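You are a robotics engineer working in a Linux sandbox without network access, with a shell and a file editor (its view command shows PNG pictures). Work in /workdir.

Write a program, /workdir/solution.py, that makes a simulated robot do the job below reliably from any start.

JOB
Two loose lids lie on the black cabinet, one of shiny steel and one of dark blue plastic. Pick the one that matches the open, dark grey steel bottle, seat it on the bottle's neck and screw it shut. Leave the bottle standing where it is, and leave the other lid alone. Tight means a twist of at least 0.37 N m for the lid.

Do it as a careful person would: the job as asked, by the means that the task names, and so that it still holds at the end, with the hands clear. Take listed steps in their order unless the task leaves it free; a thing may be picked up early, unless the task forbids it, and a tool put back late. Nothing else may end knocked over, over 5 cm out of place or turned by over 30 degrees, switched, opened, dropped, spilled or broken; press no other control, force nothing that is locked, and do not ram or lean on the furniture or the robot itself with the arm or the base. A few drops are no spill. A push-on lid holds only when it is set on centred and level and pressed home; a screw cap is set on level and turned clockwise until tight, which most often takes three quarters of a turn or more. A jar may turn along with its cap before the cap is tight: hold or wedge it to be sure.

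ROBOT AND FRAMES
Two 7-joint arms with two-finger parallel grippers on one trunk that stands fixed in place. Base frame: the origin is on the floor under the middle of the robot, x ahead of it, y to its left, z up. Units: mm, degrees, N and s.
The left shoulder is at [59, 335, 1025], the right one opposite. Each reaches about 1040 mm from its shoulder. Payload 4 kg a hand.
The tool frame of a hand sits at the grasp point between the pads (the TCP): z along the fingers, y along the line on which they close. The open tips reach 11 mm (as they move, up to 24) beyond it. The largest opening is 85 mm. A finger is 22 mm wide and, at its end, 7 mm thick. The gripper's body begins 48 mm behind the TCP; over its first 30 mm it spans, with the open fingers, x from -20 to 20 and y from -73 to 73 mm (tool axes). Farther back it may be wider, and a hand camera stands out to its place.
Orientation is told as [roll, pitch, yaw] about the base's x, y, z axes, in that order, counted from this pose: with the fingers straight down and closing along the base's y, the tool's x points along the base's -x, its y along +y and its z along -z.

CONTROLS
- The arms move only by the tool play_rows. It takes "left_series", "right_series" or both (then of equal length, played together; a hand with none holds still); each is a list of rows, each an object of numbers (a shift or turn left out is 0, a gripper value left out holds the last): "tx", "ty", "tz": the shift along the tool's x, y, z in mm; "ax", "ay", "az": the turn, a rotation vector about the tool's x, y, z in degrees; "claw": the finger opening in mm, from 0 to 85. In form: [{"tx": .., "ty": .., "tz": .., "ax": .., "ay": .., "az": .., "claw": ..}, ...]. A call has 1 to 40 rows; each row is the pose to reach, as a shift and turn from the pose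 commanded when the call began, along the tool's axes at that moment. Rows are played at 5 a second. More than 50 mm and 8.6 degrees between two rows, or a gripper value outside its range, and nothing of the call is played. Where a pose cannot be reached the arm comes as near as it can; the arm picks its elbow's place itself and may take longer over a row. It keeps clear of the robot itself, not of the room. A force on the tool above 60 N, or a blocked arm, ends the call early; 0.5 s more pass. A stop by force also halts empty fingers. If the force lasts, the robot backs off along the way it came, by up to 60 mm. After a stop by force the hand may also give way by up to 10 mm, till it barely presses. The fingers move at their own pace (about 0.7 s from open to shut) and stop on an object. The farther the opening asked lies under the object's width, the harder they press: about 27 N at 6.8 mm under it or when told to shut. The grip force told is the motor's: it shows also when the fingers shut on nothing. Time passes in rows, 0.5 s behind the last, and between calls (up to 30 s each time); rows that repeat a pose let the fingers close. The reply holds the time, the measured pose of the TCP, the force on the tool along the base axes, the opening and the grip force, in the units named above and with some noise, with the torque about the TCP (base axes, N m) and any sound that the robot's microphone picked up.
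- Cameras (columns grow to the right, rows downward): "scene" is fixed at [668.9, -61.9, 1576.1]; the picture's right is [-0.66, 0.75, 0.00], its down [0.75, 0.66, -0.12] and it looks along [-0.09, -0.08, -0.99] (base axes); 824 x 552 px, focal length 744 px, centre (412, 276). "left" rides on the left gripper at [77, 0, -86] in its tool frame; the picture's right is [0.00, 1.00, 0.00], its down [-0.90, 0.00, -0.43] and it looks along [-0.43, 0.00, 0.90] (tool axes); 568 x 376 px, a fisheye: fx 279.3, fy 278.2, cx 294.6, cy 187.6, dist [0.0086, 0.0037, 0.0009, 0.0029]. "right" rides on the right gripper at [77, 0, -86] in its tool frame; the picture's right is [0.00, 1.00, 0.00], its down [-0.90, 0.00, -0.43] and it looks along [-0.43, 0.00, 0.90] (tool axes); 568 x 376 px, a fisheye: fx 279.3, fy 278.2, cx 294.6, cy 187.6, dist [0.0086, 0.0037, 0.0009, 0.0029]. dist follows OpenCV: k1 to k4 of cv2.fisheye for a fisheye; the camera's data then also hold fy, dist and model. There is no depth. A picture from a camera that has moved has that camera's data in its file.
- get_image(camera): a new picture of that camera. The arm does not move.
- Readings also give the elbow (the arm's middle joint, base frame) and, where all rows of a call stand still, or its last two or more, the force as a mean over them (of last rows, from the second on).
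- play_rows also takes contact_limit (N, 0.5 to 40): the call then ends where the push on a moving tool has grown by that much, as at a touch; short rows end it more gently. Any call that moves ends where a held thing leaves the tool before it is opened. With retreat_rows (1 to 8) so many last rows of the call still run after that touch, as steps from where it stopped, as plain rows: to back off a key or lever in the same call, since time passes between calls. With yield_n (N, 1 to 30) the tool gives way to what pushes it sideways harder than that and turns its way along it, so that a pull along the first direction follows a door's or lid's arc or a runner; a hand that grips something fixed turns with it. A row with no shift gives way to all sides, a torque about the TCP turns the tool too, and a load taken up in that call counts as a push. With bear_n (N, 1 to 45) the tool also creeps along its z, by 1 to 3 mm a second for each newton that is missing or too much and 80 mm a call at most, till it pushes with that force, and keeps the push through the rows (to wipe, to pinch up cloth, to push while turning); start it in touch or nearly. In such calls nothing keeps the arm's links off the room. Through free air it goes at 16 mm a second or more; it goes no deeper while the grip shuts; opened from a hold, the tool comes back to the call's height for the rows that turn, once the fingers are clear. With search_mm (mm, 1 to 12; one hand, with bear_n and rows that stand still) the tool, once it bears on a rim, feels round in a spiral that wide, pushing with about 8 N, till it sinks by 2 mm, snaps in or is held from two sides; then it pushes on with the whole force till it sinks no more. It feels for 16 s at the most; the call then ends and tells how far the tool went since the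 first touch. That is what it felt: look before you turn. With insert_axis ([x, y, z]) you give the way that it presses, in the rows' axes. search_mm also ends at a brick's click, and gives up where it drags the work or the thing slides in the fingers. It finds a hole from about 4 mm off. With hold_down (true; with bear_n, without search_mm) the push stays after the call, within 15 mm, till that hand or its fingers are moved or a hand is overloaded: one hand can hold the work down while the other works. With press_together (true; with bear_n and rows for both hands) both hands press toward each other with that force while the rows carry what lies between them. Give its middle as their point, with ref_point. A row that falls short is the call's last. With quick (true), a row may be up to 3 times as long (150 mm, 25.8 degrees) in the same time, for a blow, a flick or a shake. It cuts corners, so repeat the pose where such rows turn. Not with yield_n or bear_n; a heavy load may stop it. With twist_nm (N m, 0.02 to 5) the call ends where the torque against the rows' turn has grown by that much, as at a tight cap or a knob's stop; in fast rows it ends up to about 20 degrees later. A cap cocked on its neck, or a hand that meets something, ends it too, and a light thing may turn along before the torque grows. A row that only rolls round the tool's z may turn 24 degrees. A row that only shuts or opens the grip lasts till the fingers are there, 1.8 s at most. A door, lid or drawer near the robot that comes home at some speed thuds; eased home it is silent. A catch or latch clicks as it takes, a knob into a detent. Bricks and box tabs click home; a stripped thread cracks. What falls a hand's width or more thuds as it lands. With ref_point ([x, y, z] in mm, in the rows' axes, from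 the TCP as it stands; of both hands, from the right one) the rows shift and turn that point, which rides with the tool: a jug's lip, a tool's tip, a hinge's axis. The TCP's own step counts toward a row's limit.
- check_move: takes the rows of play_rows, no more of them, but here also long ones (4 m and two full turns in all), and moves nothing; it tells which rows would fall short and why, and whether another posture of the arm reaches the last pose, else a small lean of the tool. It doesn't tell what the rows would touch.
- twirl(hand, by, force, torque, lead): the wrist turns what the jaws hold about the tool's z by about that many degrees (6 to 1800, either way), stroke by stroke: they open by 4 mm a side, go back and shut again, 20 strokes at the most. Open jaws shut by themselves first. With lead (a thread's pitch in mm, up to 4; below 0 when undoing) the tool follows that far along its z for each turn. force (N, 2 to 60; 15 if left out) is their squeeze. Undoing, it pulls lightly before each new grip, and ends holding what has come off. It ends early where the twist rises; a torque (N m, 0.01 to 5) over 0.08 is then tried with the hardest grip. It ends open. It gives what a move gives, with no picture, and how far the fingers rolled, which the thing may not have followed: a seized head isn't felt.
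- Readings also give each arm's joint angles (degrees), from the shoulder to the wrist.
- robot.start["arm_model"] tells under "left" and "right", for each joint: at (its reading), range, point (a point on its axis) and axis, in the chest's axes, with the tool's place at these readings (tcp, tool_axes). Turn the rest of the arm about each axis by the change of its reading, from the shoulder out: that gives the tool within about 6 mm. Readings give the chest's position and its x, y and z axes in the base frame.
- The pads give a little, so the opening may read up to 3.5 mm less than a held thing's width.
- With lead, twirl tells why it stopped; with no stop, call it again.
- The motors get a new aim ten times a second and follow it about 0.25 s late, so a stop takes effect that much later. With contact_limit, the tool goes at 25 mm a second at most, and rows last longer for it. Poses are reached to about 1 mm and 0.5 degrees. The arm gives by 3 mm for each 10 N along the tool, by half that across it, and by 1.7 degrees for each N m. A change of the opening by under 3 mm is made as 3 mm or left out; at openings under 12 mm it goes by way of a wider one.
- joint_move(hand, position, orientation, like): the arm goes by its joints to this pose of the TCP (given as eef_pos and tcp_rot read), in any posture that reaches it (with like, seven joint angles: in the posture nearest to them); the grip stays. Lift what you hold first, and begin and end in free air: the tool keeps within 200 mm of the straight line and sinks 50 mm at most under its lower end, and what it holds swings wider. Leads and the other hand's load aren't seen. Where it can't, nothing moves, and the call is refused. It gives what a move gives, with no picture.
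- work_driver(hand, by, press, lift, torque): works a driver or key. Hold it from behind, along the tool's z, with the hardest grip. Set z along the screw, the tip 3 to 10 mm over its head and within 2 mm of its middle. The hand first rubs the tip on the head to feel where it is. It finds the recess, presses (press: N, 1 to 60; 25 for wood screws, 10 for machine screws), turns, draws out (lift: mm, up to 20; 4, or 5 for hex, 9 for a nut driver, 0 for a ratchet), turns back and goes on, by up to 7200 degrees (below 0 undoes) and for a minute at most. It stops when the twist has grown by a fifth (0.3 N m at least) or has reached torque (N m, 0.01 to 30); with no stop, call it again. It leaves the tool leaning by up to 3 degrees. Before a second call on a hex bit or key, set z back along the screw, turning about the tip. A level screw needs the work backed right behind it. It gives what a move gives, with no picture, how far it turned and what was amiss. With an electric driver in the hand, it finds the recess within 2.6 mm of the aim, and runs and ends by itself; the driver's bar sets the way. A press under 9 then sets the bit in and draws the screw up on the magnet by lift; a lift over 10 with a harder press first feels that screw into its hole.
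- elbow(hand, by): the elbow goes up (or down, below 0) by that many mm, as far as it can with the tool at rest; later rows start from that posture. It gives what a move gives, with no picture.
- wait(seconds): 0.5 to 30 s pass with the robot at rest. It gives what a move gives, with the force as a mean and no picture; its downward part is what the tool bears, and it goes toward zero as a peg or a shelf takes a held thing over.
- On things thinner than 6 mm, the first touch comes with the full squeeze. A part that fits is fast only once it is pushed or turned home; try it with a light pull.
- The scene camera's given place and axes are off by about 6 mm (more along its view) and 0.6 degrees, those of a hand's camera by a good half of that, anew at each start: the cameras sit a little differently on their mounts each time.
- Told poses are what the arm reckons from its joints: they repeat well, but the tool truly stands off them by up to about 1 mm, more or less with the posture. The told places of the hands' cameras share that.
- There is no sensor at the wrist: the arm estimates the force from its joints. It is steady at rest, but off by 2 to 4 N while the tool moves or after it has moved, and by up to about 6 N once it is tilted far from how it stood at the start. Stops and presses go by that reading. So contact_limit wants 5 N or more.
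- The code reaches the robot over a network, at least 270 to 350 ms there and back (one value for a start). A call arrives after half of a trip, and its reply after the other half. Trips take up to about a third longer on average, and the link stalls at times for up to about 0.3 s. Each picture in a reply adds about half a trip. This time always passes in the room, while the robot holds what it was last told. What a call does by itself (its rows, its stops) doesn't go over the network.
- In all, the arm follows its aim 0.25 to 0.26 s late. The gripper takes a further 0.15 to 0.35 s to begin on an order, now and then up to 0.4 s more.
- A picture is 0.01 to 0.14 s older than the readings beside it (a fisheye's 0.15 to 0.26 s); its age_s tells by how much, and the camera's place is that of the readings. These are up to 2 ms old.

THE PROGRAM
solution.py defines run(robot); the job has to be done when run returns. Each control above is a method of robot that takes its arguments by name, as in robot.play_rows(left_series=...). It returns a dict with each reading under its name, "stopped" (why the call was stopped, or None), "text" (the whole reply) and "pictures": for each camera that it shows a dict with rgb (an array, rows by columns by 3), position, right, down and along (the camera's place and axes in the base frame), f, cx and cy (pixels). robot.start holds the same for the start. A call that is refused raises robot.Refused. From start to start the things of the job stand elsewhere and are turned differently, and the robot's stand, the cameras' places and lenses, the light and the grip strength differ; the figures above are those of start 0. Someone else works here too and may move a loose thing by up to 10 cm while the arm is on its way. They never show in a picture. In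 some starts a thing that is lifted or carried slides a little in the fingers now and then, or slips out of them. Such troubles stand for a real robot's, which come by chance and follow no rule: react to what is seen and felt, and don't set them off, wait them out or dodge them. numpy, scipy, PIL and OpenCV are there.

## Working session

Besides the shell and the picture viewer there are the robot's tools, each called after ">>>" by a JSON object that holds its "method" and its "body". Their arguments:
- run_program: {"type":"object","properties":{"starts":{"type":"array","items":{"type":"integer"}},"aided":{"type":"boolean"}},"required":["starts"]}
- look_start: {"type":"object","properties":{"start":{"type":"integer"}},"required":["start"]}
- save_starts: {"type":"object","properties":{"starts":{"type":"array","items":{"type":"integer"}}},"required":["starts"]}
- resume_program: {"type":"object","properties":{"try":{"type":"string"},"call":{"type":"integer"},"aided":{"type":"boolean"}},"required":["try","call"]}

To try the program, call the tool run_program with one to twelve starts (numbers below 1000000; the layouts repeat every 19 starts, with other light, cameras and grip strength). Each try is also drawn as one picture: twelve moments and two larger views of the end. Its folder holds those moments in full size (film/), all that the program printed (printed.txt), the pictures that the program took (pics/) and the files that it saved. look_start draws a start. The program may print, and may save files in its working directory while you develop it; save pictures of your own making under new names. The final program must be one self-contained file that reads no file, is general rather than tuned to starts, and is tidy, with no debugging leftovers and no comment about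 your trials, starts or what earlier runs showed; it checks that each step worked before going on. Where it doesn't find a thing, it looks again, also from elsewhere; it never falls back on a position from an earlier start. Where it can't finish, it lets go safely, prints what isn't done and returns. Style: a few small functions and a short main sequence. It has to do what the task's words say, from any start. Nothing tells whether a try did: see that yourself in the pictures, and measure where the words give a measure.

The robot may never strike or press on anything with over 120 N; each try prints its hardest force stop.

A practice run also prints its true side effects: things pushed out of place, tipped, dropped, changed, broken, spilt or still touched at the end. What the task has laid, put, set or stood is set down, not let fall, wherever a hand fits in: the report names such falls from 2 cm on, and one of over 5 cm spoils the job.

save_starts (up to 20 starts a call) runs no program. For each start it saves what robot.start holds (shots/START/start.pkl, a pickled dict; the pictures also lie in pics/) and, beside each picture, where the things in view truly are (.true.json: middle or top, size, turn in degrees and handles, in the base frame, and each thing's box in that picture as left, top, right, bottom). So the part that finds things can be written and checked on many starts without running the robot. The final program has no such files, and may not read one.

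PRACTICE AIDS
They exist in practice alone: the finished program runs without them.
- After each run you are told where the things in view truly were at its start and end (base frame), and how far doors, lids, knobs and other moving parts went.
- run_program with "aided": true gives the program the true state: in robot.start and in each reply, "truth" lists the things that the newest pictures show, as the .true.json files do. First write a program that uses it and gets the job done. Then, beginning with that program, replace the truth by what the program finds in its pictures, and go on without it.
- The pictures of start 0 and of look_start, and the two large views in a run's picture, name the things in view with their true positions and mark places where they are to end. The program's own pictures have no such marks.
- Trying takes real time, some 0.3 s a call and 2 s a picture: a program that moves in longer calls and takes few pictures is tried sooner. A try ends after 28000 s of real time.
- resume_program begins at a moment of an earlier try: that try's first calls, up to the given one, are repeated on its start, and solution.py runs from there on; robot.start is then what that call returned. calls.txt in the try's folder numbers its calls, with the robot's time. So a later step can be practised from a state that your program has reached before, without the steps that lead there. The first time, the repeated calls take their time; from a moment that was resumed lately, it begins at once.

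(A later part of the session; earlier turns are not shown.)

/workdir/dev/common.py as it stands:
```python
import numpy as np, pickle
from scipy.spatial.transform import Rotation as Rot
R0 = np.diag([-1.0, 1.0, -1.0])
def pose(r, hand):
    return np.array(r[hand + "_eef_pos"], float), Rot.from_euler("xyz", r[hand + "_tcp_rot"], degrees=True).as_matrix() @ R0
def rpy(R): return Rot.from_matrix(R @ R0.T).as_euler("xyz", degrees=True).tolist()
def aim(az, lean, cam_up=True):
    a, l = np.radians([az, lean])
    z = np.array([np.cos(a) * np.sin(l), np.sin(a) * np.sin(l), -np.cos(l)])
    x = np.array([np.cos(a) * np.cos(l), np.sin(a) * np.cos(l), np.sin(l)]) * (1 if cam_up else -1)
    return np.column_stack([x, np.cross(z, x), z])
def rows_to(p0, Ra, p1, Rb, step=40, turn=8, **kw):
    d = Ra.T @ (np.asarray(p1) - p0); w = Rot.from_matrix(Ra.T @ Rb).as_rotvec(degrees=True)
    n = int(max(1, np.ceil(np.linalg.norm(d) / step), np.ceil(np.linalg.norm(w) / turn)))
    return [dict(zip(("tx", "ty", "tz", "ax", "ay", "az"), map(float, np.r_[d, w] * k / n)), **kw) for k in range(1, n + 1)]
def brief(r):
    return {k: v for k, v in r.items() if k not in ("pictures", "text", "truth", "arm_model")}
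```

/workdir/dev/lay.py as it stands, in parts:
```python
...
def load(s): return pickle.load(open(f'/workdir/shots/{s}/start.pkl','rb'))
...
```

>>> {"method": "run_program", "body": {"starts": [0], "aided": true}}

```text
start 0: the program ran to its end; ended at 31 s after 22 calls; force stops 0; side effects: none; picture: runs/002_start0/film.png
truly, at the start (base frame, mm): steel bottle middle [731.0, -56.0, 701.0], turned -174.0 degrees; leather camera bag flap middle [598.0, 223.0, 784.0], turned to 41.8 degrees (shut 0.0, open 120.0); filament printer power switch middle [520.0, -449.0, 741.0], turned to -0.0 degrees (shut 0.0, open 36.0); filament printer home button middle [498.0, -483.0, 737.0], slid to -0.0 (shut 0.0, open 2.0); leather camera bag middle [598.0, 223.0, 655.0], turned -43.0 degrees; lid middle [792.0, 170.0, 741.0], turned -45.0 degrees; filament printer load button middle [476.0, -505.0, 737.0], slid to -0.0 (shut 0.0, open 2.0); camera bag strap middle [525.0, 154.0, 604.0]; filament printer unload button middle [454.0, -527.0, 737.0], slid to -0.0 (shut 0.0, open 2.0); print head middle [716.0, -573.0, 990.0], slid to 0.0 (shut 0.0, open 240.0); printer second feed tube middle [636.0, -615.0, 1096.0]; filament printer file button middle [432.0, -549.0, 737.0], slid to -0.0 (shut 0.0, open 2.0); printer feed tube middle [646.0, -619.0, 1125.0]; air conditioner louver middle [945.0, 280.0, 1055.0], slid to 0.0 (shut 0.0, open 30.0); filament printer print button middle [410.0, -571.0, 737.0], slid to -0.0 (shut 0.0, open 2.0)
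truly, at the end (base frame, mm): steel bottle middle [731.0, -56.0, 701.0], turned -174.0 degrees; leather camera bag flap middle [598.0, 223.0, 784.0], turned to 41.8 degrees (shut 0.0, open 120.0); filament printer power switch middle [520.0, -449.0, 741.0], turned to -0.0 degrees (shut 0.0, open 36.0); filament printer home button middle [498.0, -483.0, 737.0], slid to -0.0 (shut 0.0, open 2.0); leather camera bag middle [598.0, 223.0, 655.0], turned -43.0 degrees; lid middle [792.0, 170.0, 741.0], turned -45.0 degrees; filament printer load button middle [476.0, -505.0, 737.0], slid to -0.0 (shut 0.0, open 2.0); filament printer unload button middle [454.0, -527.0, 737.0], slid to -0.0 (shut 0.0, open 2.0); camera bag strap middle [525.0, 154.0, 604.0]; print head middle [716.0, -573.0, 990.0], slid to 0.0 (shut 0.0, open 240.0); filament printer file button middle [432.0, -549.0, 737.0], slid to -0.0 (shut 0.0, open 2.0); filament printer print button middle [410.0, -571.0, 737.0], slid to -0.0 (shut 0.0, open 2.0)
truly, parts that move: leather camera bag flap turns from 0 (shut) to 120 (open) degrees: 41.8 at the start, 41.8 to 41.8 on the way, 41.8 at the end; filament printer power switch turns from 0 (shut) to 36 (open) degrees: -0 at the start, -0 to -0 on the way, -0 at the end; filament printer home button slides from 0 (shut) to 2 (open) mm: -0 at the start, -0 to -0 on the way, -0 at the end; filament printer load button slides from 0 (shut) to 2 (open) mm: -0 at the start, -0 to -0 on the way, -0 at the end; filament printer unload button slides from 0 (shut) to 2 (open) mm: -0 at the start, -0 to -0 on the way, -0 at the end; print head slides from 0 (shut) to 240 (open) mm: 0 at the start, 0 to 0 on the way, 0 at the end; filament printer file button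 slides from 0 (shut) to 2 (open) mm: -0 at the start, -0 to -0 on the way, -0 at the end; air conditioner louver slides from 0 (shut) to 30 (open) mm: 0 at the start, 0 to 0 on the way, 0 at the end
lder); short by 297.0 mm and 0.0 degrees; no clear posture reaches the last pose from here)', 'left hand would fall short': 'row 1 (row 1: joint 4 at its end (1 is at the shoulder); short by 297.0 mm and 0.0 degrees; no clear posture reaches the last pose from here)', 'truth': [{'name': 'steel bottle', 'centre': [731.0, -56.0, 701.0], 'size': [72.0, 72.0, 243.0], 'yaw': -174.0, 'tilt': 0, 'foot_top_z': [580.0, 823.0]}, {'name': 'leather camera bag flap', 'centre': [598.0, 223.0, 784.0], 'handles': [[563.0, 186.0, 792.0]], 'moves': 'turns', 'axis': [-0.73, 0.68, 0.0], 'pivot': [642.0, 270.0, 733.0], 'now': 41.8, 'shut_open': [0.0, 120.0]}, {'name': 'filament printer power switch', 'centre': [520.0, -449.0, 741.0], 'handles': [[517.0, -446.0, 743.0]], 'moves': 'turns', 'axis': [0.71, 0.71, 0.0], 'pivot': [527.0, -456.0, 736.0], 'now': -0.0, 'shut_open': [0.0, 36.0]}, {'name': 'filament printer home button', 'centre': [498.0, -483.0, 737.0], 'handles': [[497.0, -482.0, 739.0]], 'moves': 'slides', 'axis': [0.5, -0.5, -0.71], 'now': -0.0, 'shut_open': [0.0, 2.0]}, {'name': 'leather camera bag', 'centre': [598.0, 223.0, 655.0], 'size': [235.0, 130.0, 150.0], 'yaw': -43.0, 'tilt': 0, 'foot_top_z': [580.0, 730.0]}, {'name': 'lid', 'centre': [792.0, 170.0, 741.0], 'size': [32.0, 32.0, 16.0], 'yaw': -45.0, 'tilt': 0, 'foot_top_z': [733.0, 749.0]}, {'name': 'filament printer load button', 'centre': [476.0, -505.0, 737.0], 'handles': [[475.0, -504.0, 739.0]], 'moves': 'slides', 'axis': [0.5, -0.5, -0.71], 'now': -0.0, 'shut_open': [0.0, 2.0]}, {'name': 'filament printer unload button',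 'centre': [454.0, -527.0, 737.0], 'handles': [[453.0, -526.0, 739.0]], 'moves': 'slides', 'axis': [0.5, -0.5, -0.71], 'now': -0.0, 'shut_open': [0.0, 2.0]}, {'name': 'camera bag strap', 'centre': [525.0, 154.0, 604.0], 'corners': [[690.0, 143.0, 690.0], [512.0, 310.0, 690.0], [406.0, 170.0, 584.0], [567.0, 54.0, 584.0]], 'top_z': 690.0}, {'name': 'print head', 'centre': [716.0, -573.0, 990.0], 'moves': 'slides', 'axis': [-0.71, -0.71, 0.0], 'now': 0.0, 'shut_open': [0.0, 240.0]}, {'name': 'filament printer file button', 'centre': [432.0, -549.0, 737.0], 'handles': [[431.0, -548.0, 739.0]], 'moves': 'slides', 'axis': [0.5, -0.5, -0.71], 'now': -0.0, 'shut_open': [0.0, 2.0]}, {'name': 'filament printer print button', 'centre': [410.0, -571.0, 737.0], 'handles': [[409.0, -570.0, 739.0]], 'moves': 'slides', 'axis': [0.5, -0.5, -0.71], 'now': -0.0, 'shut_open': [0.0, 2.0]}], 'pictures': {}}
```

```bash
cd /workdir; ls runs/002_start0 runs/002_start0/*/ ; cut -c1-420 runs/002_start0/printed.txt | head -70; cat runs/002_start0/calls.txt | cut -c1-150 | head -8
```

```text
runs/002_start0:
calls.txt
film
film.png
pics
printed.txt
shots.pkl
solution.py

runs/002_start0/film/:
00_0s.png
01_6s.png
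02_6s.png
03_11s.png
04_11s.png
05_16s.png
06_16s.png
07_21s.png
08_21s.png
09_29s.png
10_29s.png
11_31s.png

runs/002_start0/pics/:
000_left.json
000_left.png
000_right.json
000_right.png
000_scene.json
000_scene.png
006_right.json
006_right.png
010_right.json
010_right.png
013_right.json
013_right.png
017_right.json
017_right.png
021_right.json
021_right.png
026_right.json
026_right.png
right 3.2 None [492.3, -227.7, 1014.4] [-7.4, 23.1, -30.4, 86.8, 12.2, 73.3, 65.5] [220.0, -357.0, 1412.9] []
time: 3.2
left_eef_pos: [513.7, 178.0, 1010.1]
left_tcp_rot: [0.1, 0.0, 0.0]
left_wrist_force: [0.3, -0.6, -0.4]
left_torque: [0.04, -0.03, 0.06]
left_finger_gap: 85.0
left_gripper_force: 0.1
left_joint angles: [-7.3, 31.0, -43.1, 80.1, 21.2, 77.2, 143.7]
left_elbow: [270.0, 363.9, 1388.0]
right_eef_pos: [492.3, -227.7, 1014.4]
right_tcp_rot: [0.1, -0.2, -90.1]
right_wrist_force: [1.0, -0.1, -0.1]
right_torque: [0.07, 0.51, 0.21]
right_finger_gap: 85.0
right_gripper_force: 0.0
right_joint angles: [-7.4, 23.1, -30.4, 86.8, 12.2, 73.3, 65.5]
right_elbow: [220.0, -357.0, 1412.9]
right joints allow a turn about the tool's z of: [260.0, -150.0]
chest position: [0.1, 0.1, 1024.7]
chest axes: [[1.0, 0.0, 0.0], [0.0, 1.0, 0.0], [0.0, 0.0, 1.0]]
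right 5.9 None [493.2, -227.4, 1014.7] [1.9, 21.3, -16.0, 87.0, 5.9, 72.6, 6.3] [211.1, -330.9, 1416.8] []
right 8.1 None [661.0, -86.8, 900.3] [16.6, 34.9, -5.9, 103.0, 11.7, 2.5, -6.8] [292.2, -266.0, 1369.9] []
snap ['stopped', 'text', 'taken', 'truth', 'pictures']
[('steel bottle', [731.0, -56.0, 701.0], [72.0, 72.0, 243.0]), ('lid', [632.0, -4.0, 594.0], [38.0, 38.0, 28.0]), ('lid', [792.0, 170.0, 741.0], [32.0, 32.0, 16.0]), ('lid', [788.0, -131.0, 586.0], [42.0, 42.0, 12.0]), ('spray bottle', [842.0, -283.0, 712.0], [98.0, 60.0, 265.0]), ('leather camera bag', [598.0, 223.0, 655.0], [235.0, 130.0, 150.0]), ('grease tub', [898.0, -77.0, 605.0], [50.0, 50.0, 50.0]), ('rubbing
taken
right 11.1 None [721.8, -60.1, 870.1] [17.3, 44.3, -6.1, 90.5, 11.6, 5.4, -6.4] [342.0, -247.9, 1327.0] []
snap ['stopped', 'text', 'taken', 'truth', 'pictures']
[('steel bottle', [731.0, -56.0, 701.0], [72.0, 72.0, 243.0]), ('lid', [792.0, 170.0, 741.0], [32.0, 32.0, 16.0]), ('lid', [632.0, -4.0, 594.0], [38.0, 38.0, 28.0]), ('lid', [788.0, -131.0, 586.0], [42.0, 42.0, 12.0]), ('spray bottle', [842.0, -283.0, 712.0], [98.0, 60.0, 265.0]), ('grease tub', [898.0, -77.0, 605.0], [50.0, 50.0, 50.0]), ('rubbing alcohol bottle', [792.0, 170.0, 663.0], [68.0, 54.0, 166.0]), ('small
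right 14.7 None [620.7, -106.5, 860.2] [15.7, 44.5, -4.1, 127.9, 5.4, -52.3, 2.4] [344.9, -255.9, 1324.9] []
snap ['stopped', 'text', 'taken', 'truth', 'pictures']
[('steel bottle', [731.0, -56.0, 701.0], [72.0, 72.0, 243.0]), ('lid', [632.0, -4.0, 594.0], [38.0, 38.0, 28.0]), ('lid', [788.0, -131.0, 586.0], [42.0, 42.0, 12.0]), ('spray bottle', [842.0, -283.0, 712.0], [98.0, 60.0, 265.0]), ('lid', [792.0, 170.0, 741.0], [32.0, 32.0, 16.0]), ('leather camera bag', [598.0, 223.0, 655.0], [235.0, 130.0, 150.0]), ('grease tub', [898.0, -77.0, 605.0], [50.0, 50.0, 50.0]), ('rubbing
right 18.1 None [640.5, -90.6, 780.5] [20.6, 74.5, -4.6, 120.6, -2.6, -94.9, 3.8] [441.0, -191.9, 1138.1] []
snap ['stopped', 'text', 'taken', 'truth', 'pictures']
[('steel bottle', [731.0, -56.0, 701.0], [72.0, 72.0, 243.0]), ('lid', [632.0, -4.0, 594.0], [38.0, 38.0, 28.0]), ('lid', [788.0, -131.0, 586.0], [42.0, 42.0, 12.0]), ('spray bottle', [842.0, -283.0, 712.0], [98.0, 60.0, 265.0]), ('lid', [792.0, 170.0, 741.0], [32.0, 32.0, 16.0]), ('grease tub', [898.0, -77.0, 605.0], [50.0, 50.0, 50.0]), ('rubbing alcohol bottle', [792.0, 170.0, 663.0], [68.0, 54.0, 166.0]), ('leath
right 21.4 None [641.4, -91.7, 699.1] [20.9, 86.6, -3.6, 111.3, -1.7, -98.1, 3.1] [454.1, -184.9, 1050.0] []
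snap ['stopped', 'text', 'taken', 'truth', 'pictures']
[('steel bottle', [731.0, -56.0, 701.0], [72.0, 72.0, 243.0]), ('lid', [632.0, -4.0, 594.0], [38.0, 38.0, 28.0]), ('lid', [788.0, -131.0, 586.0], [42.0, 42.0, 12.0]), ('spray bottle', [842.0, -283.0, 712.0], [98.0, 60.0, 265.0]), ('grease tub', [898.0, -77.0, 605.0], [50.0, 50.0, 50.0]), ('lid', [792.0, 170.0, 741.0], [32.0, 32.0, 16.0]), ('rubbing alcohol bottle', [792.0, 170.0, 663.0], [68.0, 54.0, 166.0]), ('leath
right 25.1 None [619.9, -105.6, 859.7] [16.6, 44.5, -3.6, 127.9, 4.5, -52.2, 2.3] [344.1, -250.8, 1325.0] []
right 28.5 None [491.6, -230.9, 1010.3] [-70.2, 18.9, -88.0, 126.7, 39.4, 15.5, -20.4] [93.1, -457.0, 1425.1] []
snap ['stopped', 'text', 'taken', 'truth', 'pictures']
[('steel bottle', [731.0, -56.0, 701.0], [72.0, 72.0, 243.0]), ('leather camera bag', [598.0, 223.0, 655.0], [235.0, 130.0, 150.0]), ('lid', [792.0, 170.0, 741.0], [32.0, 32.0, 16.0])]
{'stopped': None, 'text': 'left hand would fall short: row 1 (row 1: joint 4 at its end (1 is at the shoulder); short by 297.0 mm and 0.0 degrees; no clear posture reaches the last pose from here)', 'left hand would fall short': 'row 1 (row 1: joint 4 at its end (1 is at the shoulder); short by 297.0 mm and 0.0 degrees; no clear posture reaches the last pose from here)', 'truth': [{'name': 'steel bottle', 'centre': [
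1 3.2 s play_rows
2 5.9 s play_rows
3 8.1 s play_rows
4 9.4 s wait
5 9.7 s get_image
6 11.1 s play_rows
7 12.4 s wait
8 12.7 s get_image
```

View /workdir/runs/002_start0/film.png

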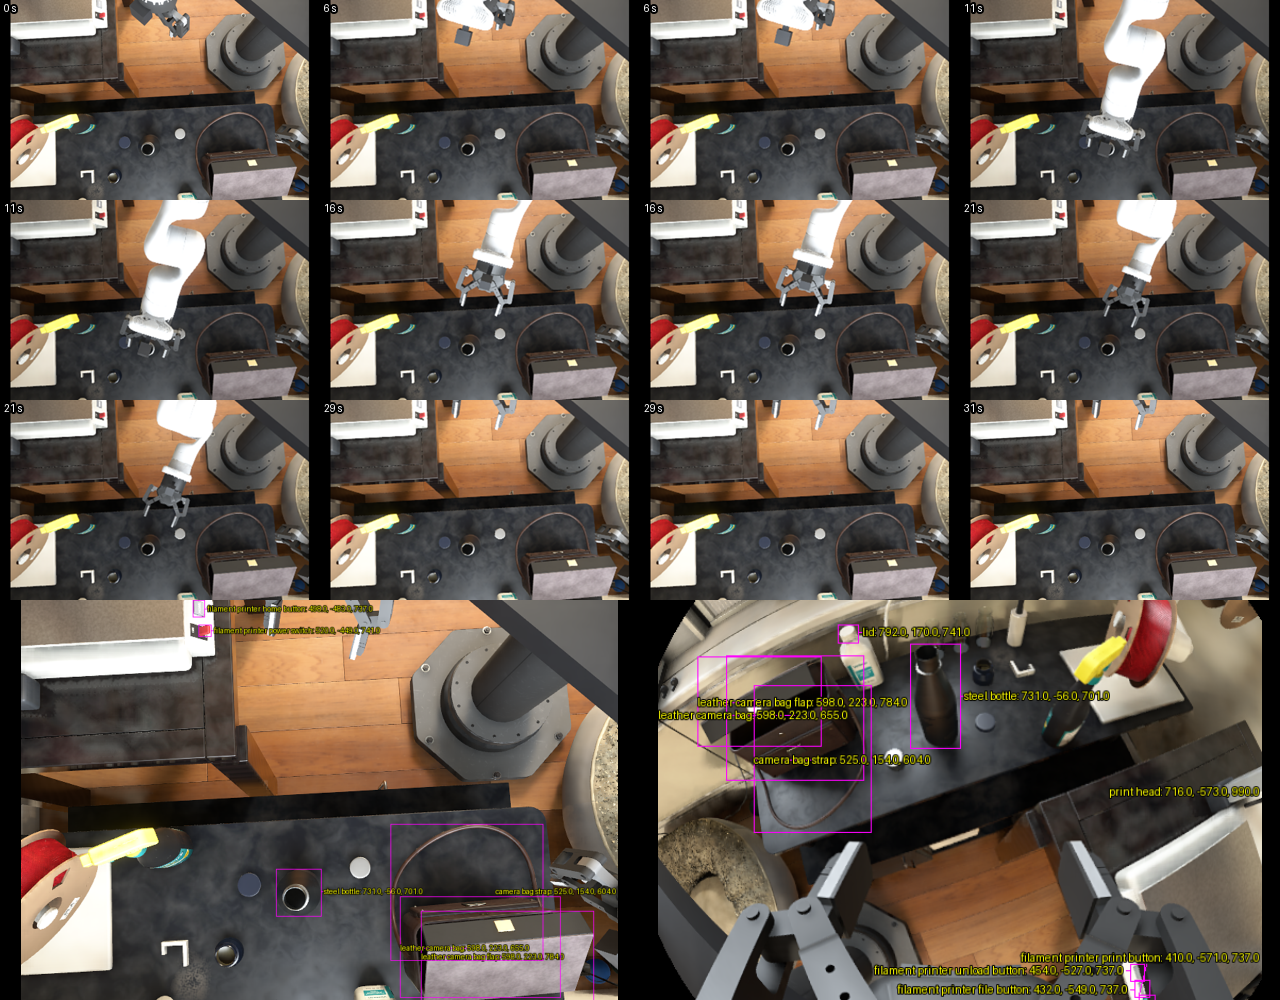

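```bash
cd /workdir; cat > dev/mont.py <<'EOF'
import sys,glob
from PIL import Image, ImageDraw
def mont(files,out,cols=3,scale=1.0,gamma=0.7):
    ims=[Image.open(f).convert('RGB') if isinstance(f,str) else f for f in files]
    w=int(max(i.width for i in ims)*scale); h=int(max(i.height for i in ims)*scale)
    W=Image.new('RGB',(w*cols,h*((len(ims)+cols-1)//cols)))
    for k,(i,f) in enumerate(zip(ims,files)):
        i=i.resize((int(i.width*scale),int(i.height*scale)),Image.BICUBIC).point(lambda v:255*(v/255)**gamma)
        if isinstance(f,str): ImageDraw.Draw(i).text((3,3),'/'.join(f.split('/')[-3::2]),fill=(255,255,0),font_size=14)
        W.paste(i,(w*(k%cols),h*(k//cols)))
    W.save(out)
if __name__=='__main__':
    mont(sys.argv[3:],'/workdir/dev/z.png',int(sys.argv[1]),float(sys.argv[2]))
EOF
python3 dev/mont.py 2 1.3 runs/002_start0/pics/0{06,10,13,17,21,26}_right.png
python3 -c "
import pickle
S=pickle.load(open('runs/002_start0/shots.pkl','rb'))
seen={}
for q in S:
    for t in q['truth']: seen[(t['name'],tuple(t['centre']))]=t
for k,t in seen.items(): print(k,t.get('size'),t.get('yaw'),t.get('foot_top_z'))
"
```

```text
('steel bottle', (731.0, -56.0, 701.0)) [72.0, 72.0, 243.0] -174.0 [580.0, 823.0]
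('leather camera bag flap', (598.0, 223.0, 784.0)) None None None
('spray bottle trigger', (869.0, -296.0, 800.0)) None None None
('lid', (632.0, -4.0, 594.0)) [38.0, 38.0, 28.0] -45.0 [580.0, 608.0]
('lid', (792.0, 170.0, 741.0)) [32.0, 32.0, 16.0] -45.0 [733.0, 749.0]
('lid', (788.0, -131.0, 586.0)) [42.0, 42.0, 12.0] -45.0 [580.0, 592.0]
('spray bottle', (842.0, -283.0, 712.0)) [98.0, 60.0, 265.0] 155.0 [580.0, 845.0]
('leather camera bag', (598.0, 223.0, 655.0)) [235.0, 130.0, 150.0] -43.0 [580.0, 730.0]
('grease tub', (898.0, -77.0, 605.0)) [50.0, 50.0, 50.0] -45.0 [580.0, 630.0]
('rubbing alcohol bottle', (792.0, 170.0, 663.0)) [68.0, 54.0, 166.0] -45.0 [580.0, 746.0]
('small glass jar', (921.0, 56.0, 634.0)) [44.0, 42.0, 108.0] -45.0 [580.0, 688.0]
('camera bag strap', (525.0, 154.0, 604.0)) None None None
('filament printer power switch', (520.0, -449.0, 741.0)) None None None
('small glass jar', (965.0, 11.0, 634.0)) [44.0, 42.0, 108.0] -45.0 [580.0, 688.0]
('filament spool', (989.0, -338.0, 790.0)) [200.0, 200.0, 65.0] -172.0 [690.0, 890.0]
('wall hook', (966.0, -148.0, 587.0)) [45.0, 44.0, 14.0] -45.0 [580.0, 594.0]
('small glass jar', (1008.0, -31.0, 634.0)) [44.0, 42.0, 108.0] -45.0 [580.0, 688.0]
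('lint roller', (1047.0, -99.0, 683.0)) [38.0, 38.0, 207.0] -45.0 [580.0, 787.0]
('filament printer home button', (498.0, -483.0, 737.0)) None None None
('filament printer load button', (476.0, -505.0, 737.0)) None None None
('filament printer unload button', (454.0, -527.0, 737.0)) None None None
('print head', (716.0, -573.0, 990.0)) None None None
('filament printer file button', (432.0, -549.0, 737.0)) None None None
('filament printer print button', (410.0, -571.0, 737.0)) None None None
```

View /workdir/dev/z.png

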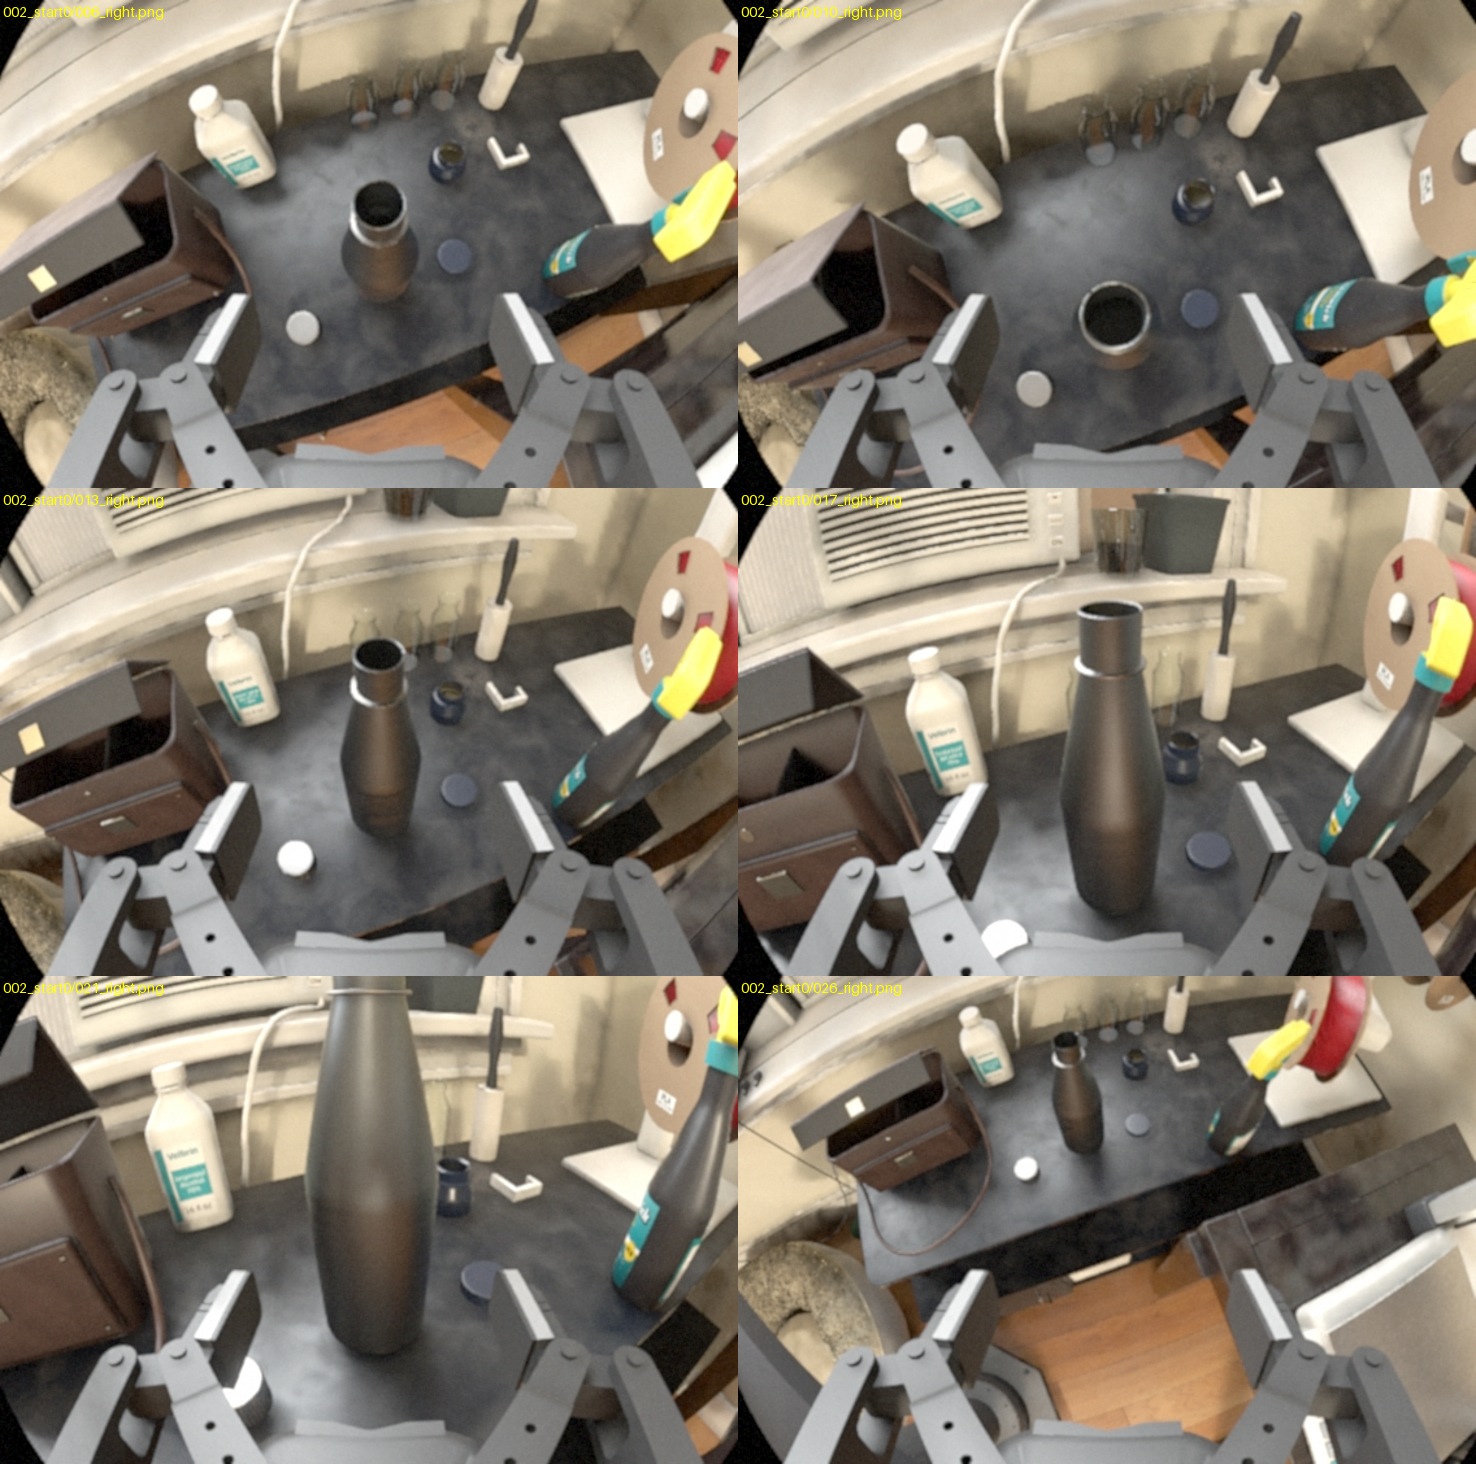

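```bash
cd /workdir; cat > dev/cam.py <<'EOF'
import numpy as np, cv2
def project(pic, P):
    d = np.asarray(P, float) - pic["position"]
    x, y, z = d @ pic["right"], d @ pic["down"], d @ pic["along"]
    if pic.get("model") == "fisheye":
        r = np.hypot(x, y) + 1e-9
        t = np.arctan2(r, z)
        s = t * np.polyval([*pic["dist"][::-1], 1], t * t) / r
    else:
        s = 1 / np.maximum(z, 1e-6)
    return np.stack([pic["cx"] + pic["f"] * x * s, pic["cy"] + pic.get("fy", pic["f"]) * y * s], -1)
def sample(pic, P, img=None):
    uv = project(pic, P).astype(np.float32)
    return cv2.remap(pic["rgb"] if img is None else img, uv[..., 0], uv[..., 1], cv2.INTER_CUBIC)
def plan(pic, z, x0, x1, y0, y1, res):
    X, Y = np.meshgrid(np.arange(x1, x0, -res), np.arange(y1, y0, -res), indexing='ij')
    return sample(pic, np.stack([X, Y, np.full(X.shape, z)], -1))
EOF
cat > dev/t1.py <<'EOF'
import sys; sys.path.insert(0,'/workdir/dev')
from cam import *; import pickle; from lay import *
from PIL import Image
S=pickle.load(open('runs/002_start0/shots.pkl','rb'))
b=np.array([731,-56.])
outs=[]
for k in (3,4):
    pic=S[k]['pictures']['right']
    d=b-pic['position'][:2]; d/=np.linalg.norm(d); s=np.array([d[1],-d[0]])
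    Z,U=np.meshgrid(np.arange(850,560,-1/3),np.arange(-50,50,1/3),indexing='ij')
    P=np.stack([b[0]+U*s[0],b[1]+U*s[1],Z],-1)
    im=(255*(sample(pic,P)/255)**0.6).astype(np.uint8)
    for z in range(580,850,20):
        cv2.line(im,(0,(850-z)*3),(25,(850-z)*3),(255,255,0)); cv2.putText(im,str(z),(0,(850-z)*3-2),0,0.35,(255,255,0))
        for u in (-36,-19,-16,16,19,36): cv2.circle(im,((50+u)*3,(850-z)*3),1,(255,0,0))
    outs.append(im)
pic=load(17)['pictures']['scene']
pic=load(10)['pictures']['scene']
im=plan(pic,700,250,1120,-600,400,1)
for x in range(300,1120,100): cv2.line(im,(0,1120-x),(1000,1120-x),(0,90,0)); cv2.putText(im,str(x),(0,1120-x),0,0.4,(255,255,0))
for y in range(-500,400,100): cv2.line(im,(400-y,0),(400-y,870),(0,90,0)); cv2.putText(im,str(y),(400-y,12),0,0.4,(255,255,0))
outs.append(im)
Image.fromarray(np.hstack(outs)).save('dev/z.png')
# table corner by triangulation between scene pictures of unshifted layouts
def ray(pic,u,v): 
    r=pic['along']+(u-pic['cx'])/pic['f']*pic['right']+(v-pic['cy'])/pic['f']*pic['down']; return r/np.linalg.norm(r)
def tri(obs):
    A=np.zeros((3,3));B=np.zeros(3)
    for s,u,v in obs:
        pic=load(s)['pictures']['scene']; r=ray(pic,u,v); M=np.eye(3)-np.outer(r,r); A+=M; B+=M@pic['position']
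    return np.linalg.solve(A,B)
print(tri([(0,297,220),(1,1183-824,400),(2,133,865-552),(3,1116-824,790-552),(10,335,1450-1104),(13,1044-824,425),(14,197,853-552)]))
print('flap corner',tri([(0,556,476),(1,1427-824,300),(2,482,879-552),(3,1336-824,905-552),(10,574,1468-1104),(13,1435-824,356),(14,544,865-552)]))
EOF
python3 dev/t1.py
```

```text
[ 648.21889763 -269.85011335  745.15220758]
flap corner [651.66387548 132.48259509 740.9868835 ]
```

View /workdir/dev/z.png

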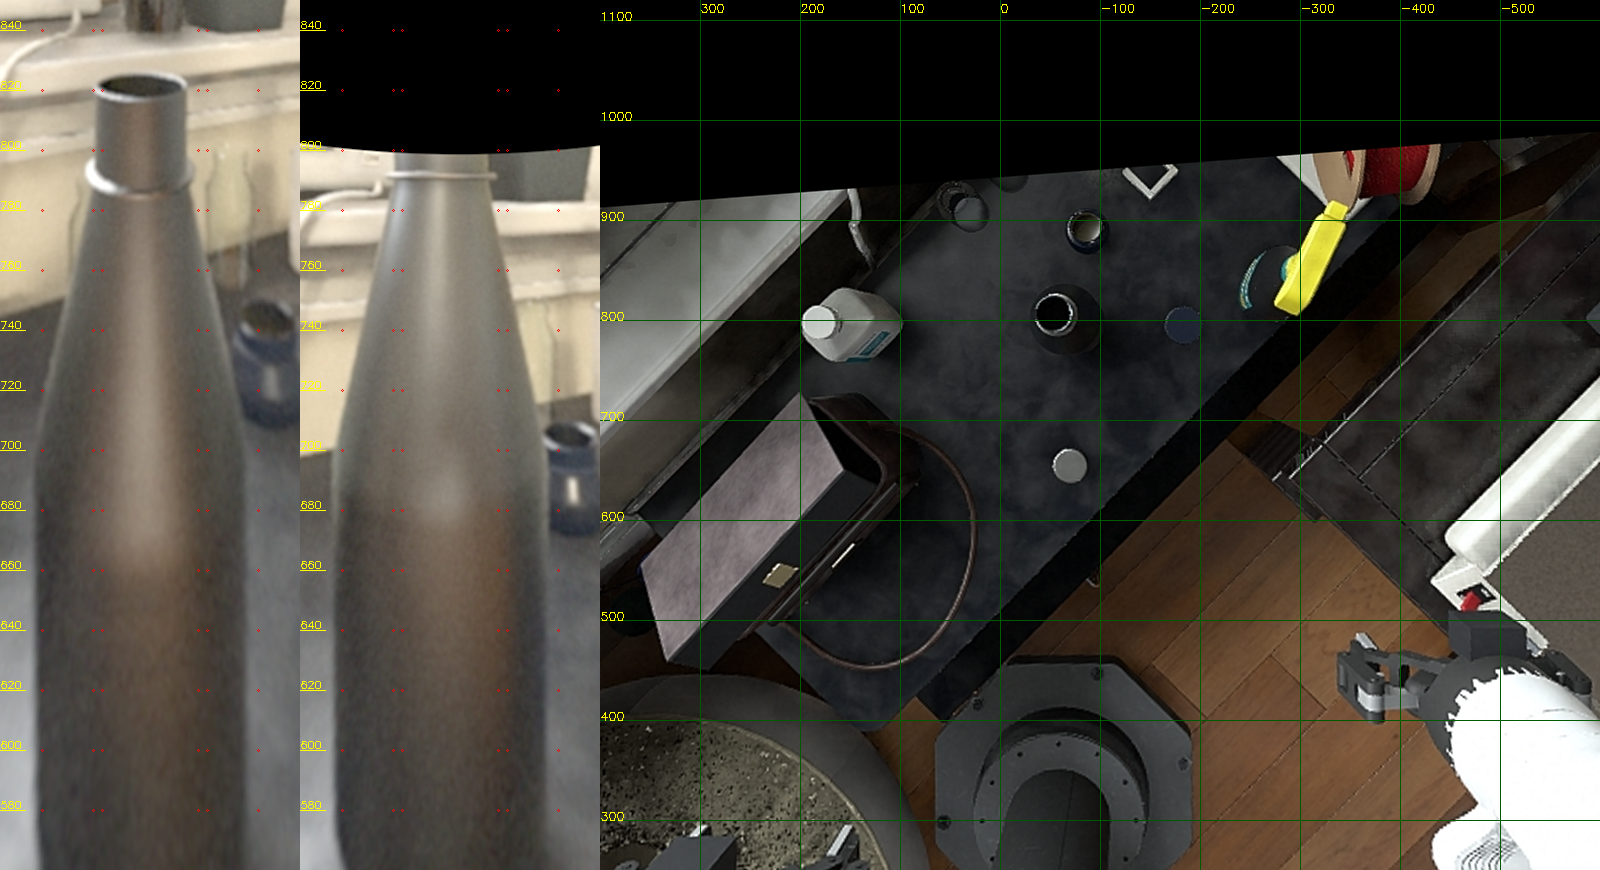

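```bash
cd /workdir; cat > dev/kin.py <<'EOF'
import sys; sys.path.insert(0,'/workdir/dev')
from common import *; from lay import *
from scipy.optimize import least_squares
M=load(0)['arm_model']; CH=np.array([0,0,1024.8])
def fk(hand,q,pts=False):
    m=M[hand]; R=np.eye(3); t=np.zeros(3); P=[]
    for a,p,d in zip(m['axis'],m['point'],np.asarray(q)-m['at']):
        P.append(R@p+t+CH)
        Q=Rot.from_rotvec(np.array(a)/np.linalg.norm(a)*d,degrees=True).as_matrix()
        t=t+R@(p-Q@p); R=R@Q
    out=(R@m['tcp']+t+CH, R@np.array(m['tool_axes']).T)
    return (*out,np.array(P)) if pts else out
def ik(hand,p,R,q0,w=0.02):
    lim=np.array(M[hand]['range'])
    def res(q):
        a,B=fk(hand,q); return np.r_[a-p,Rot.from_matrix(B@R.T).as_rotvec()*300,w*(q-q0)]
    s=least_squares(res,np.clip(q0,lim[:,0]+6,lim[:,1]-6),bounds=(lim[:,0]+5,lim[:,1]-5))
    return s.x,np.linalg.norm(s.fun[:6])
if __name__=='__main__':
    np.set_printoptions(precision=0,suppress=True,linewidth=200)
    for hand,b,az in [('left',(731,-56),-28),('left',(731,-56),-45),('left',(796,-175),-35),('left',(668,-79),-35),('right',(777,130),60),('right',(651,91),60),('right',(832,24),45),('right',(746,-30),45)]:
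        for q0 in ([0,45,-30,110,30,-60,150],[0,45,30,110,-30,-60,-150],[0,45,-30,110,-30,-60,-150],[0,45,30,110,30,-60,150]):
            q,e=ik(hand,np.r_[b,740],aim(az,68,False),np.array(q0,float))
            print(hand,b,az,q,round(e,1),fk(hand,q,True)[2][3])
EOF
python3 dev/kin.py
```

```text
left (731, -56) -28 [ 38.  72.  11.  92.  -3. -51. 170.] 0.0 [ 380.   90. 1155.]
left (731, -56) -28 [  25.   72.   -9.   92.   -4.  -52. -170.] 0.0 [ 424.  163. 1154.]
left (731, -56) -28 [  14.   77.  -28.   91.   -4.  -53. -150.] 0.0 [ 458.  239. 1126.]
left (731, -56) -28 [ 42.  73.  17.  93.  -2. -51. 163.] 0.0 [ 364.   67. 1149.]
left (731, -56) -45 [ 21.  72.   0.  89.  29. -51. 170.] 0.0 [ 435.  189. 1153.]
left (731, -56) -45 [   9.   75.  -20.   88.   28.  -43. -170.] 0.0 [ 462.  274. 1136.]
left (731, -56) -45 [   1.   79.  -33.   88.   25.  -38. -155.] 0.0 [ 472.  326. 1108.]
left (731, -56) -45 [ 31.  73.  15.  89.  27. -57. 157.] 0.0 [ 409.  130. 1147.]
left (796, -175) -35 [ 37.  79.   7.  63.   3. -30. 170.] 0.0 [ 391.   83. 1104.]
left (796, -175) -35 [  30.   80.   -9.   63.   -0.  -30. -170.] 0.0 [ 422.  129. 1101.]
left (796, -175) -35 [  21.   83.  -29.   62.   -5.  -31. -146.] 0.0 [ 451.  184. 1077.]
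left (796, -175) -35 [ 43.  80.  20.  64.   6. -31. 155.] 0.0 [ 366.   50. 1095.]
left (668, -79) -35 [ 40.  71.   9. 101.   2. -59. 170.] 0.0 [ 369.   81. 1164.]
left (668, -79) -35 [  26.   71.  -10.  100.    2.  -59. -170.] 0.0 [ 420.  160. 1161.]
left (668, -79) -35 [  14.   76.  -28.  100.    1.  -58. -150.] 0.0 [ 457.  238. 1130.]
left (668, -79) -35 [ 43.  71.  14. 101.   2. -59. 165.] 0.0 [ 356.   64. 1160.]
right (777, 130) 60 [ 17.  80.  -6.  61.  65. -39. 146.] 0.0 [ 457. -211. 1099.]
right (777, 130) 60 [  -4.   99.  -70.   60.    9.    2. -100.] 0.0 [ 475. -367.  965.]
right (777, 130) 60 [  -4.   99.  -70.   60.   11.    2. -102.] 0.0 [ 475. -367.  965.]
right (777, 130) 60 [ 29.  81.  21.  62.  51. -53. 134.] 0.0 [ 425. -131. 1091.]
right (651, 91) 60 [ 20.  71.  -2.  94.  45. -56. 170.] 0.0 [ 437. -200. 1159.]
right (651, 91) 60 [   4.   76.  -27.   93.   46.  -41. -170.] 0.0 [ 467. -307. 1129.]
right (651, 91) 60 [  -0.   79.  -34.   93.   45.  -36. -162.] 0.0 [ 472. -339. 1111.]
right (651, 91) 60 [ 30.  72.  14.  94.  41. -65. 159.] 0.0 [ 409. -134. 1154.]
right (832, 24) 45 [ 11.  78.  -8.  68.  48. -36. 160.] 0.0 [ 466. -260. 1112.]
right (832, 24) 45 [  -3.   85.  -40.   67.   48.  -20. -170.] 0.1 [ 478. -362. 1062.]
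right (832, 24) 45 [  -9.   93.  -58.   67.   28.  -12. -134.] 0.0 [ 474. -406. 1008.]
right (832, 24) 45 [ 24.  78.  18.  68.  41. -48. 141.] 0.0 [ 440. -169. 1107.]
right (746, -30) 45 [ 10.  72.  -2.  91.  40. -53. 170.] 0.0 [ 455. -267. 1156.]
right (746, -30) 45 [  -4.   76.  -25.   90.   40.  -41. -170.] 0.0 [ 466. -367. 1130.]
right (746, -30) 45 [  -8.   78.  -32.   90.   39.  -37. -162.] 0.0 [ 466. -397. 1113.]
right (746, -30) 45 [ 22.  73.  17.  91.  36. -63. 155.] 0.0 [ 435. -185. 1147.]
```

```bash
cd /workdir; cat > dev/exp_base.py <<'EOF'
LOG = []
DOWN = np.array([0, 0, -1.0])
KEYS = ("tx", "ty", "tz", "ax", "ay", "az")
class Hand:
    def __init__(s, robot, name, state):
        s.robot, s.name, s.state = robot, name, state
    def get(s, k): return np.array(s.state[s.name + '_' + k])
    def pose(s): return pose(s.state, s.name)
    def play(s, rows, tag='', **o):
        r = s.robot.play_rows(**{s.name + '_series': rows}, **o)
        s.state.update({k: v for k, v in r.items() if k != 'pictures'})
        s.tell(tag, r)
        return r
    def tell(s, tag, r):
        other = 'left' if s.name == 'right' else 'right'
        std = ('time', 'left_', 'right_', 'chest', 'right joints', 'left joints')
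        extra = [l for l in r['text'].split('\n') if not l.startswith(std)]
        print(f"{r['time']:6.1f} {s.name[0]} {tag:8s} p{r[s.name+'_eef_pos']} r{r[s.name+'_tcp_rot']} F{r[s.name+'_wrist_force']} T{r[s.name+'_torque']} g{r[s.name+'_finger_gap']}/{r[s.name+'_gripper_force']} | F{r[other+'_wrist_force']} T{r[other+'_torque']}", extra or '')
    def go(s, p, R=None, step=40, turn=8, tag='go', claw=None, **o):
        p0, Ra = s.pose()
        rows = rows_to(p0, Ra, p, Ra if R is None else R, step, turn, **({} if claw is None else dict(claw=claw)))
        return s.play(rows, tag, **o)
    def grip(s, claw): return s.play([dict(claw=claw)], 'grip')
    def wait(s, t=0.6):
        r = s.robot.wait(seconds=t); s.state.update({k: v for k, v in r.items() if k != 'pictures'}); s.tell('wait', r); return r
    def look(s, tag=''):
        q = s.robot.get_image(camera=s.name)
        LOG.append((tag, s.name, brief(s.state), q['pictures'][s.name], q.get('truth')))
        tr = [t for t in q.get('truth', []) if t['name'] == 'steel bottle' or t.get('size') == [38, 38, 28]]
        print('   look', tag, [(t['name'], t['centre'], t['yaw'], t['tilt'], t['foot_top_z']) for t in tr])
        return {t['name']: t for t in tr}
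    def swing(s, axis_xy, deg, per=8.0, tag='swing', **o):
        p, R = s.pose()
        n = int(np.ceil(abs(deg) / per))
        w = R.T @ DOWN * deg
        ref = R.T @ (np.r_[axis_xy, p[2]] - p)
        rows = [dict(zip(KEYS[3:], map(float, w * k / n))) for k in range(1, n + 1)]
        return s.play(rows, tag, ref_point=ref.tolist(), **o)
def unit(az): return np.array([np.cos(np.radians(az)), np.sin(np.radians(az))])
EOF
cat dev/common.py dev/exp_base.py > solution.py; cat >> solution.py <<'EOF'
def run(robot):
    try: main(robot)
    finally: pickle.dump(LOG, open('log.pkl', 'wb'))
def main(robot):
    st = dict(robot.start)
    b = np.array([t for t in st['truth'] if t['name'] == 'steel bottle'][0]['centre'][:2])
    S, H = Hand(robot, 'right', st), Hand(robot, 'left', st)
    p, R = S.pose()
    S.go(p, aim(90, 0)); S.go(p, aim(25, 0))
    S.go([600, -60, 930], aim(25, 40), claw=60); S.wait()
    lid = np.array(S.look('far')['lid']['centre'][:2])
    az = 10
    g = lid - 7 * unit(az)
    S.go([*(g - 40 * unit(az)), 760], aim(az, 40))
    S.go([*(g - 40 * unit(az)), 660], aim(az, 40)); S.wait(); S.look('near')
    S.go([*g, 609], aim(az, 40), step=15); S.wait(); S.look('at')
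    S.grip(0); S.wait(); S.look('held')
    S.go([*(g - 30 * unit(az)), 700], step=25); S.go([*(g - 30 * unit(az)), 880]); S.wait(); S.look('up')
    az = 22
    S.go([*(b - 50 * unit(az)), 885], aim(az, 40)); S.wait(); S.look('hover')
    ha = -28
    H.go([*(b - 150 * unit(ha)), 900], aim(ha, 68, False)); print(st['left_joint angles'], st['left_elbow'])
    H.go([*(b - 90 * unit(ha)), 770], aim(ha, 68, False)); H.wait(); H.look('stand'); print(st['left_joint angles'], st['left_elbow'])
    H.go([*(b - 4 * unit(ha)), 738], aim(ha, 68, False), step=15); H.wait(); print(st['left_joint angles'], st['left_elbow'])
    H.grip(0); H.wait(); H.look('hold'); S.look('held bottle')
    robot.get_image(camera='scene')
    S.go([*(b - 7 * unit(az)), 862], aim(az, 40), step=15); S.wait(); S.look('over')
    S.go([*(b - 7 * unit(az)), 815], aim(az, 40), step=2, contact_limit=6); S.wait(); S.look('touch')
EOF
```

```text
(no output)
```

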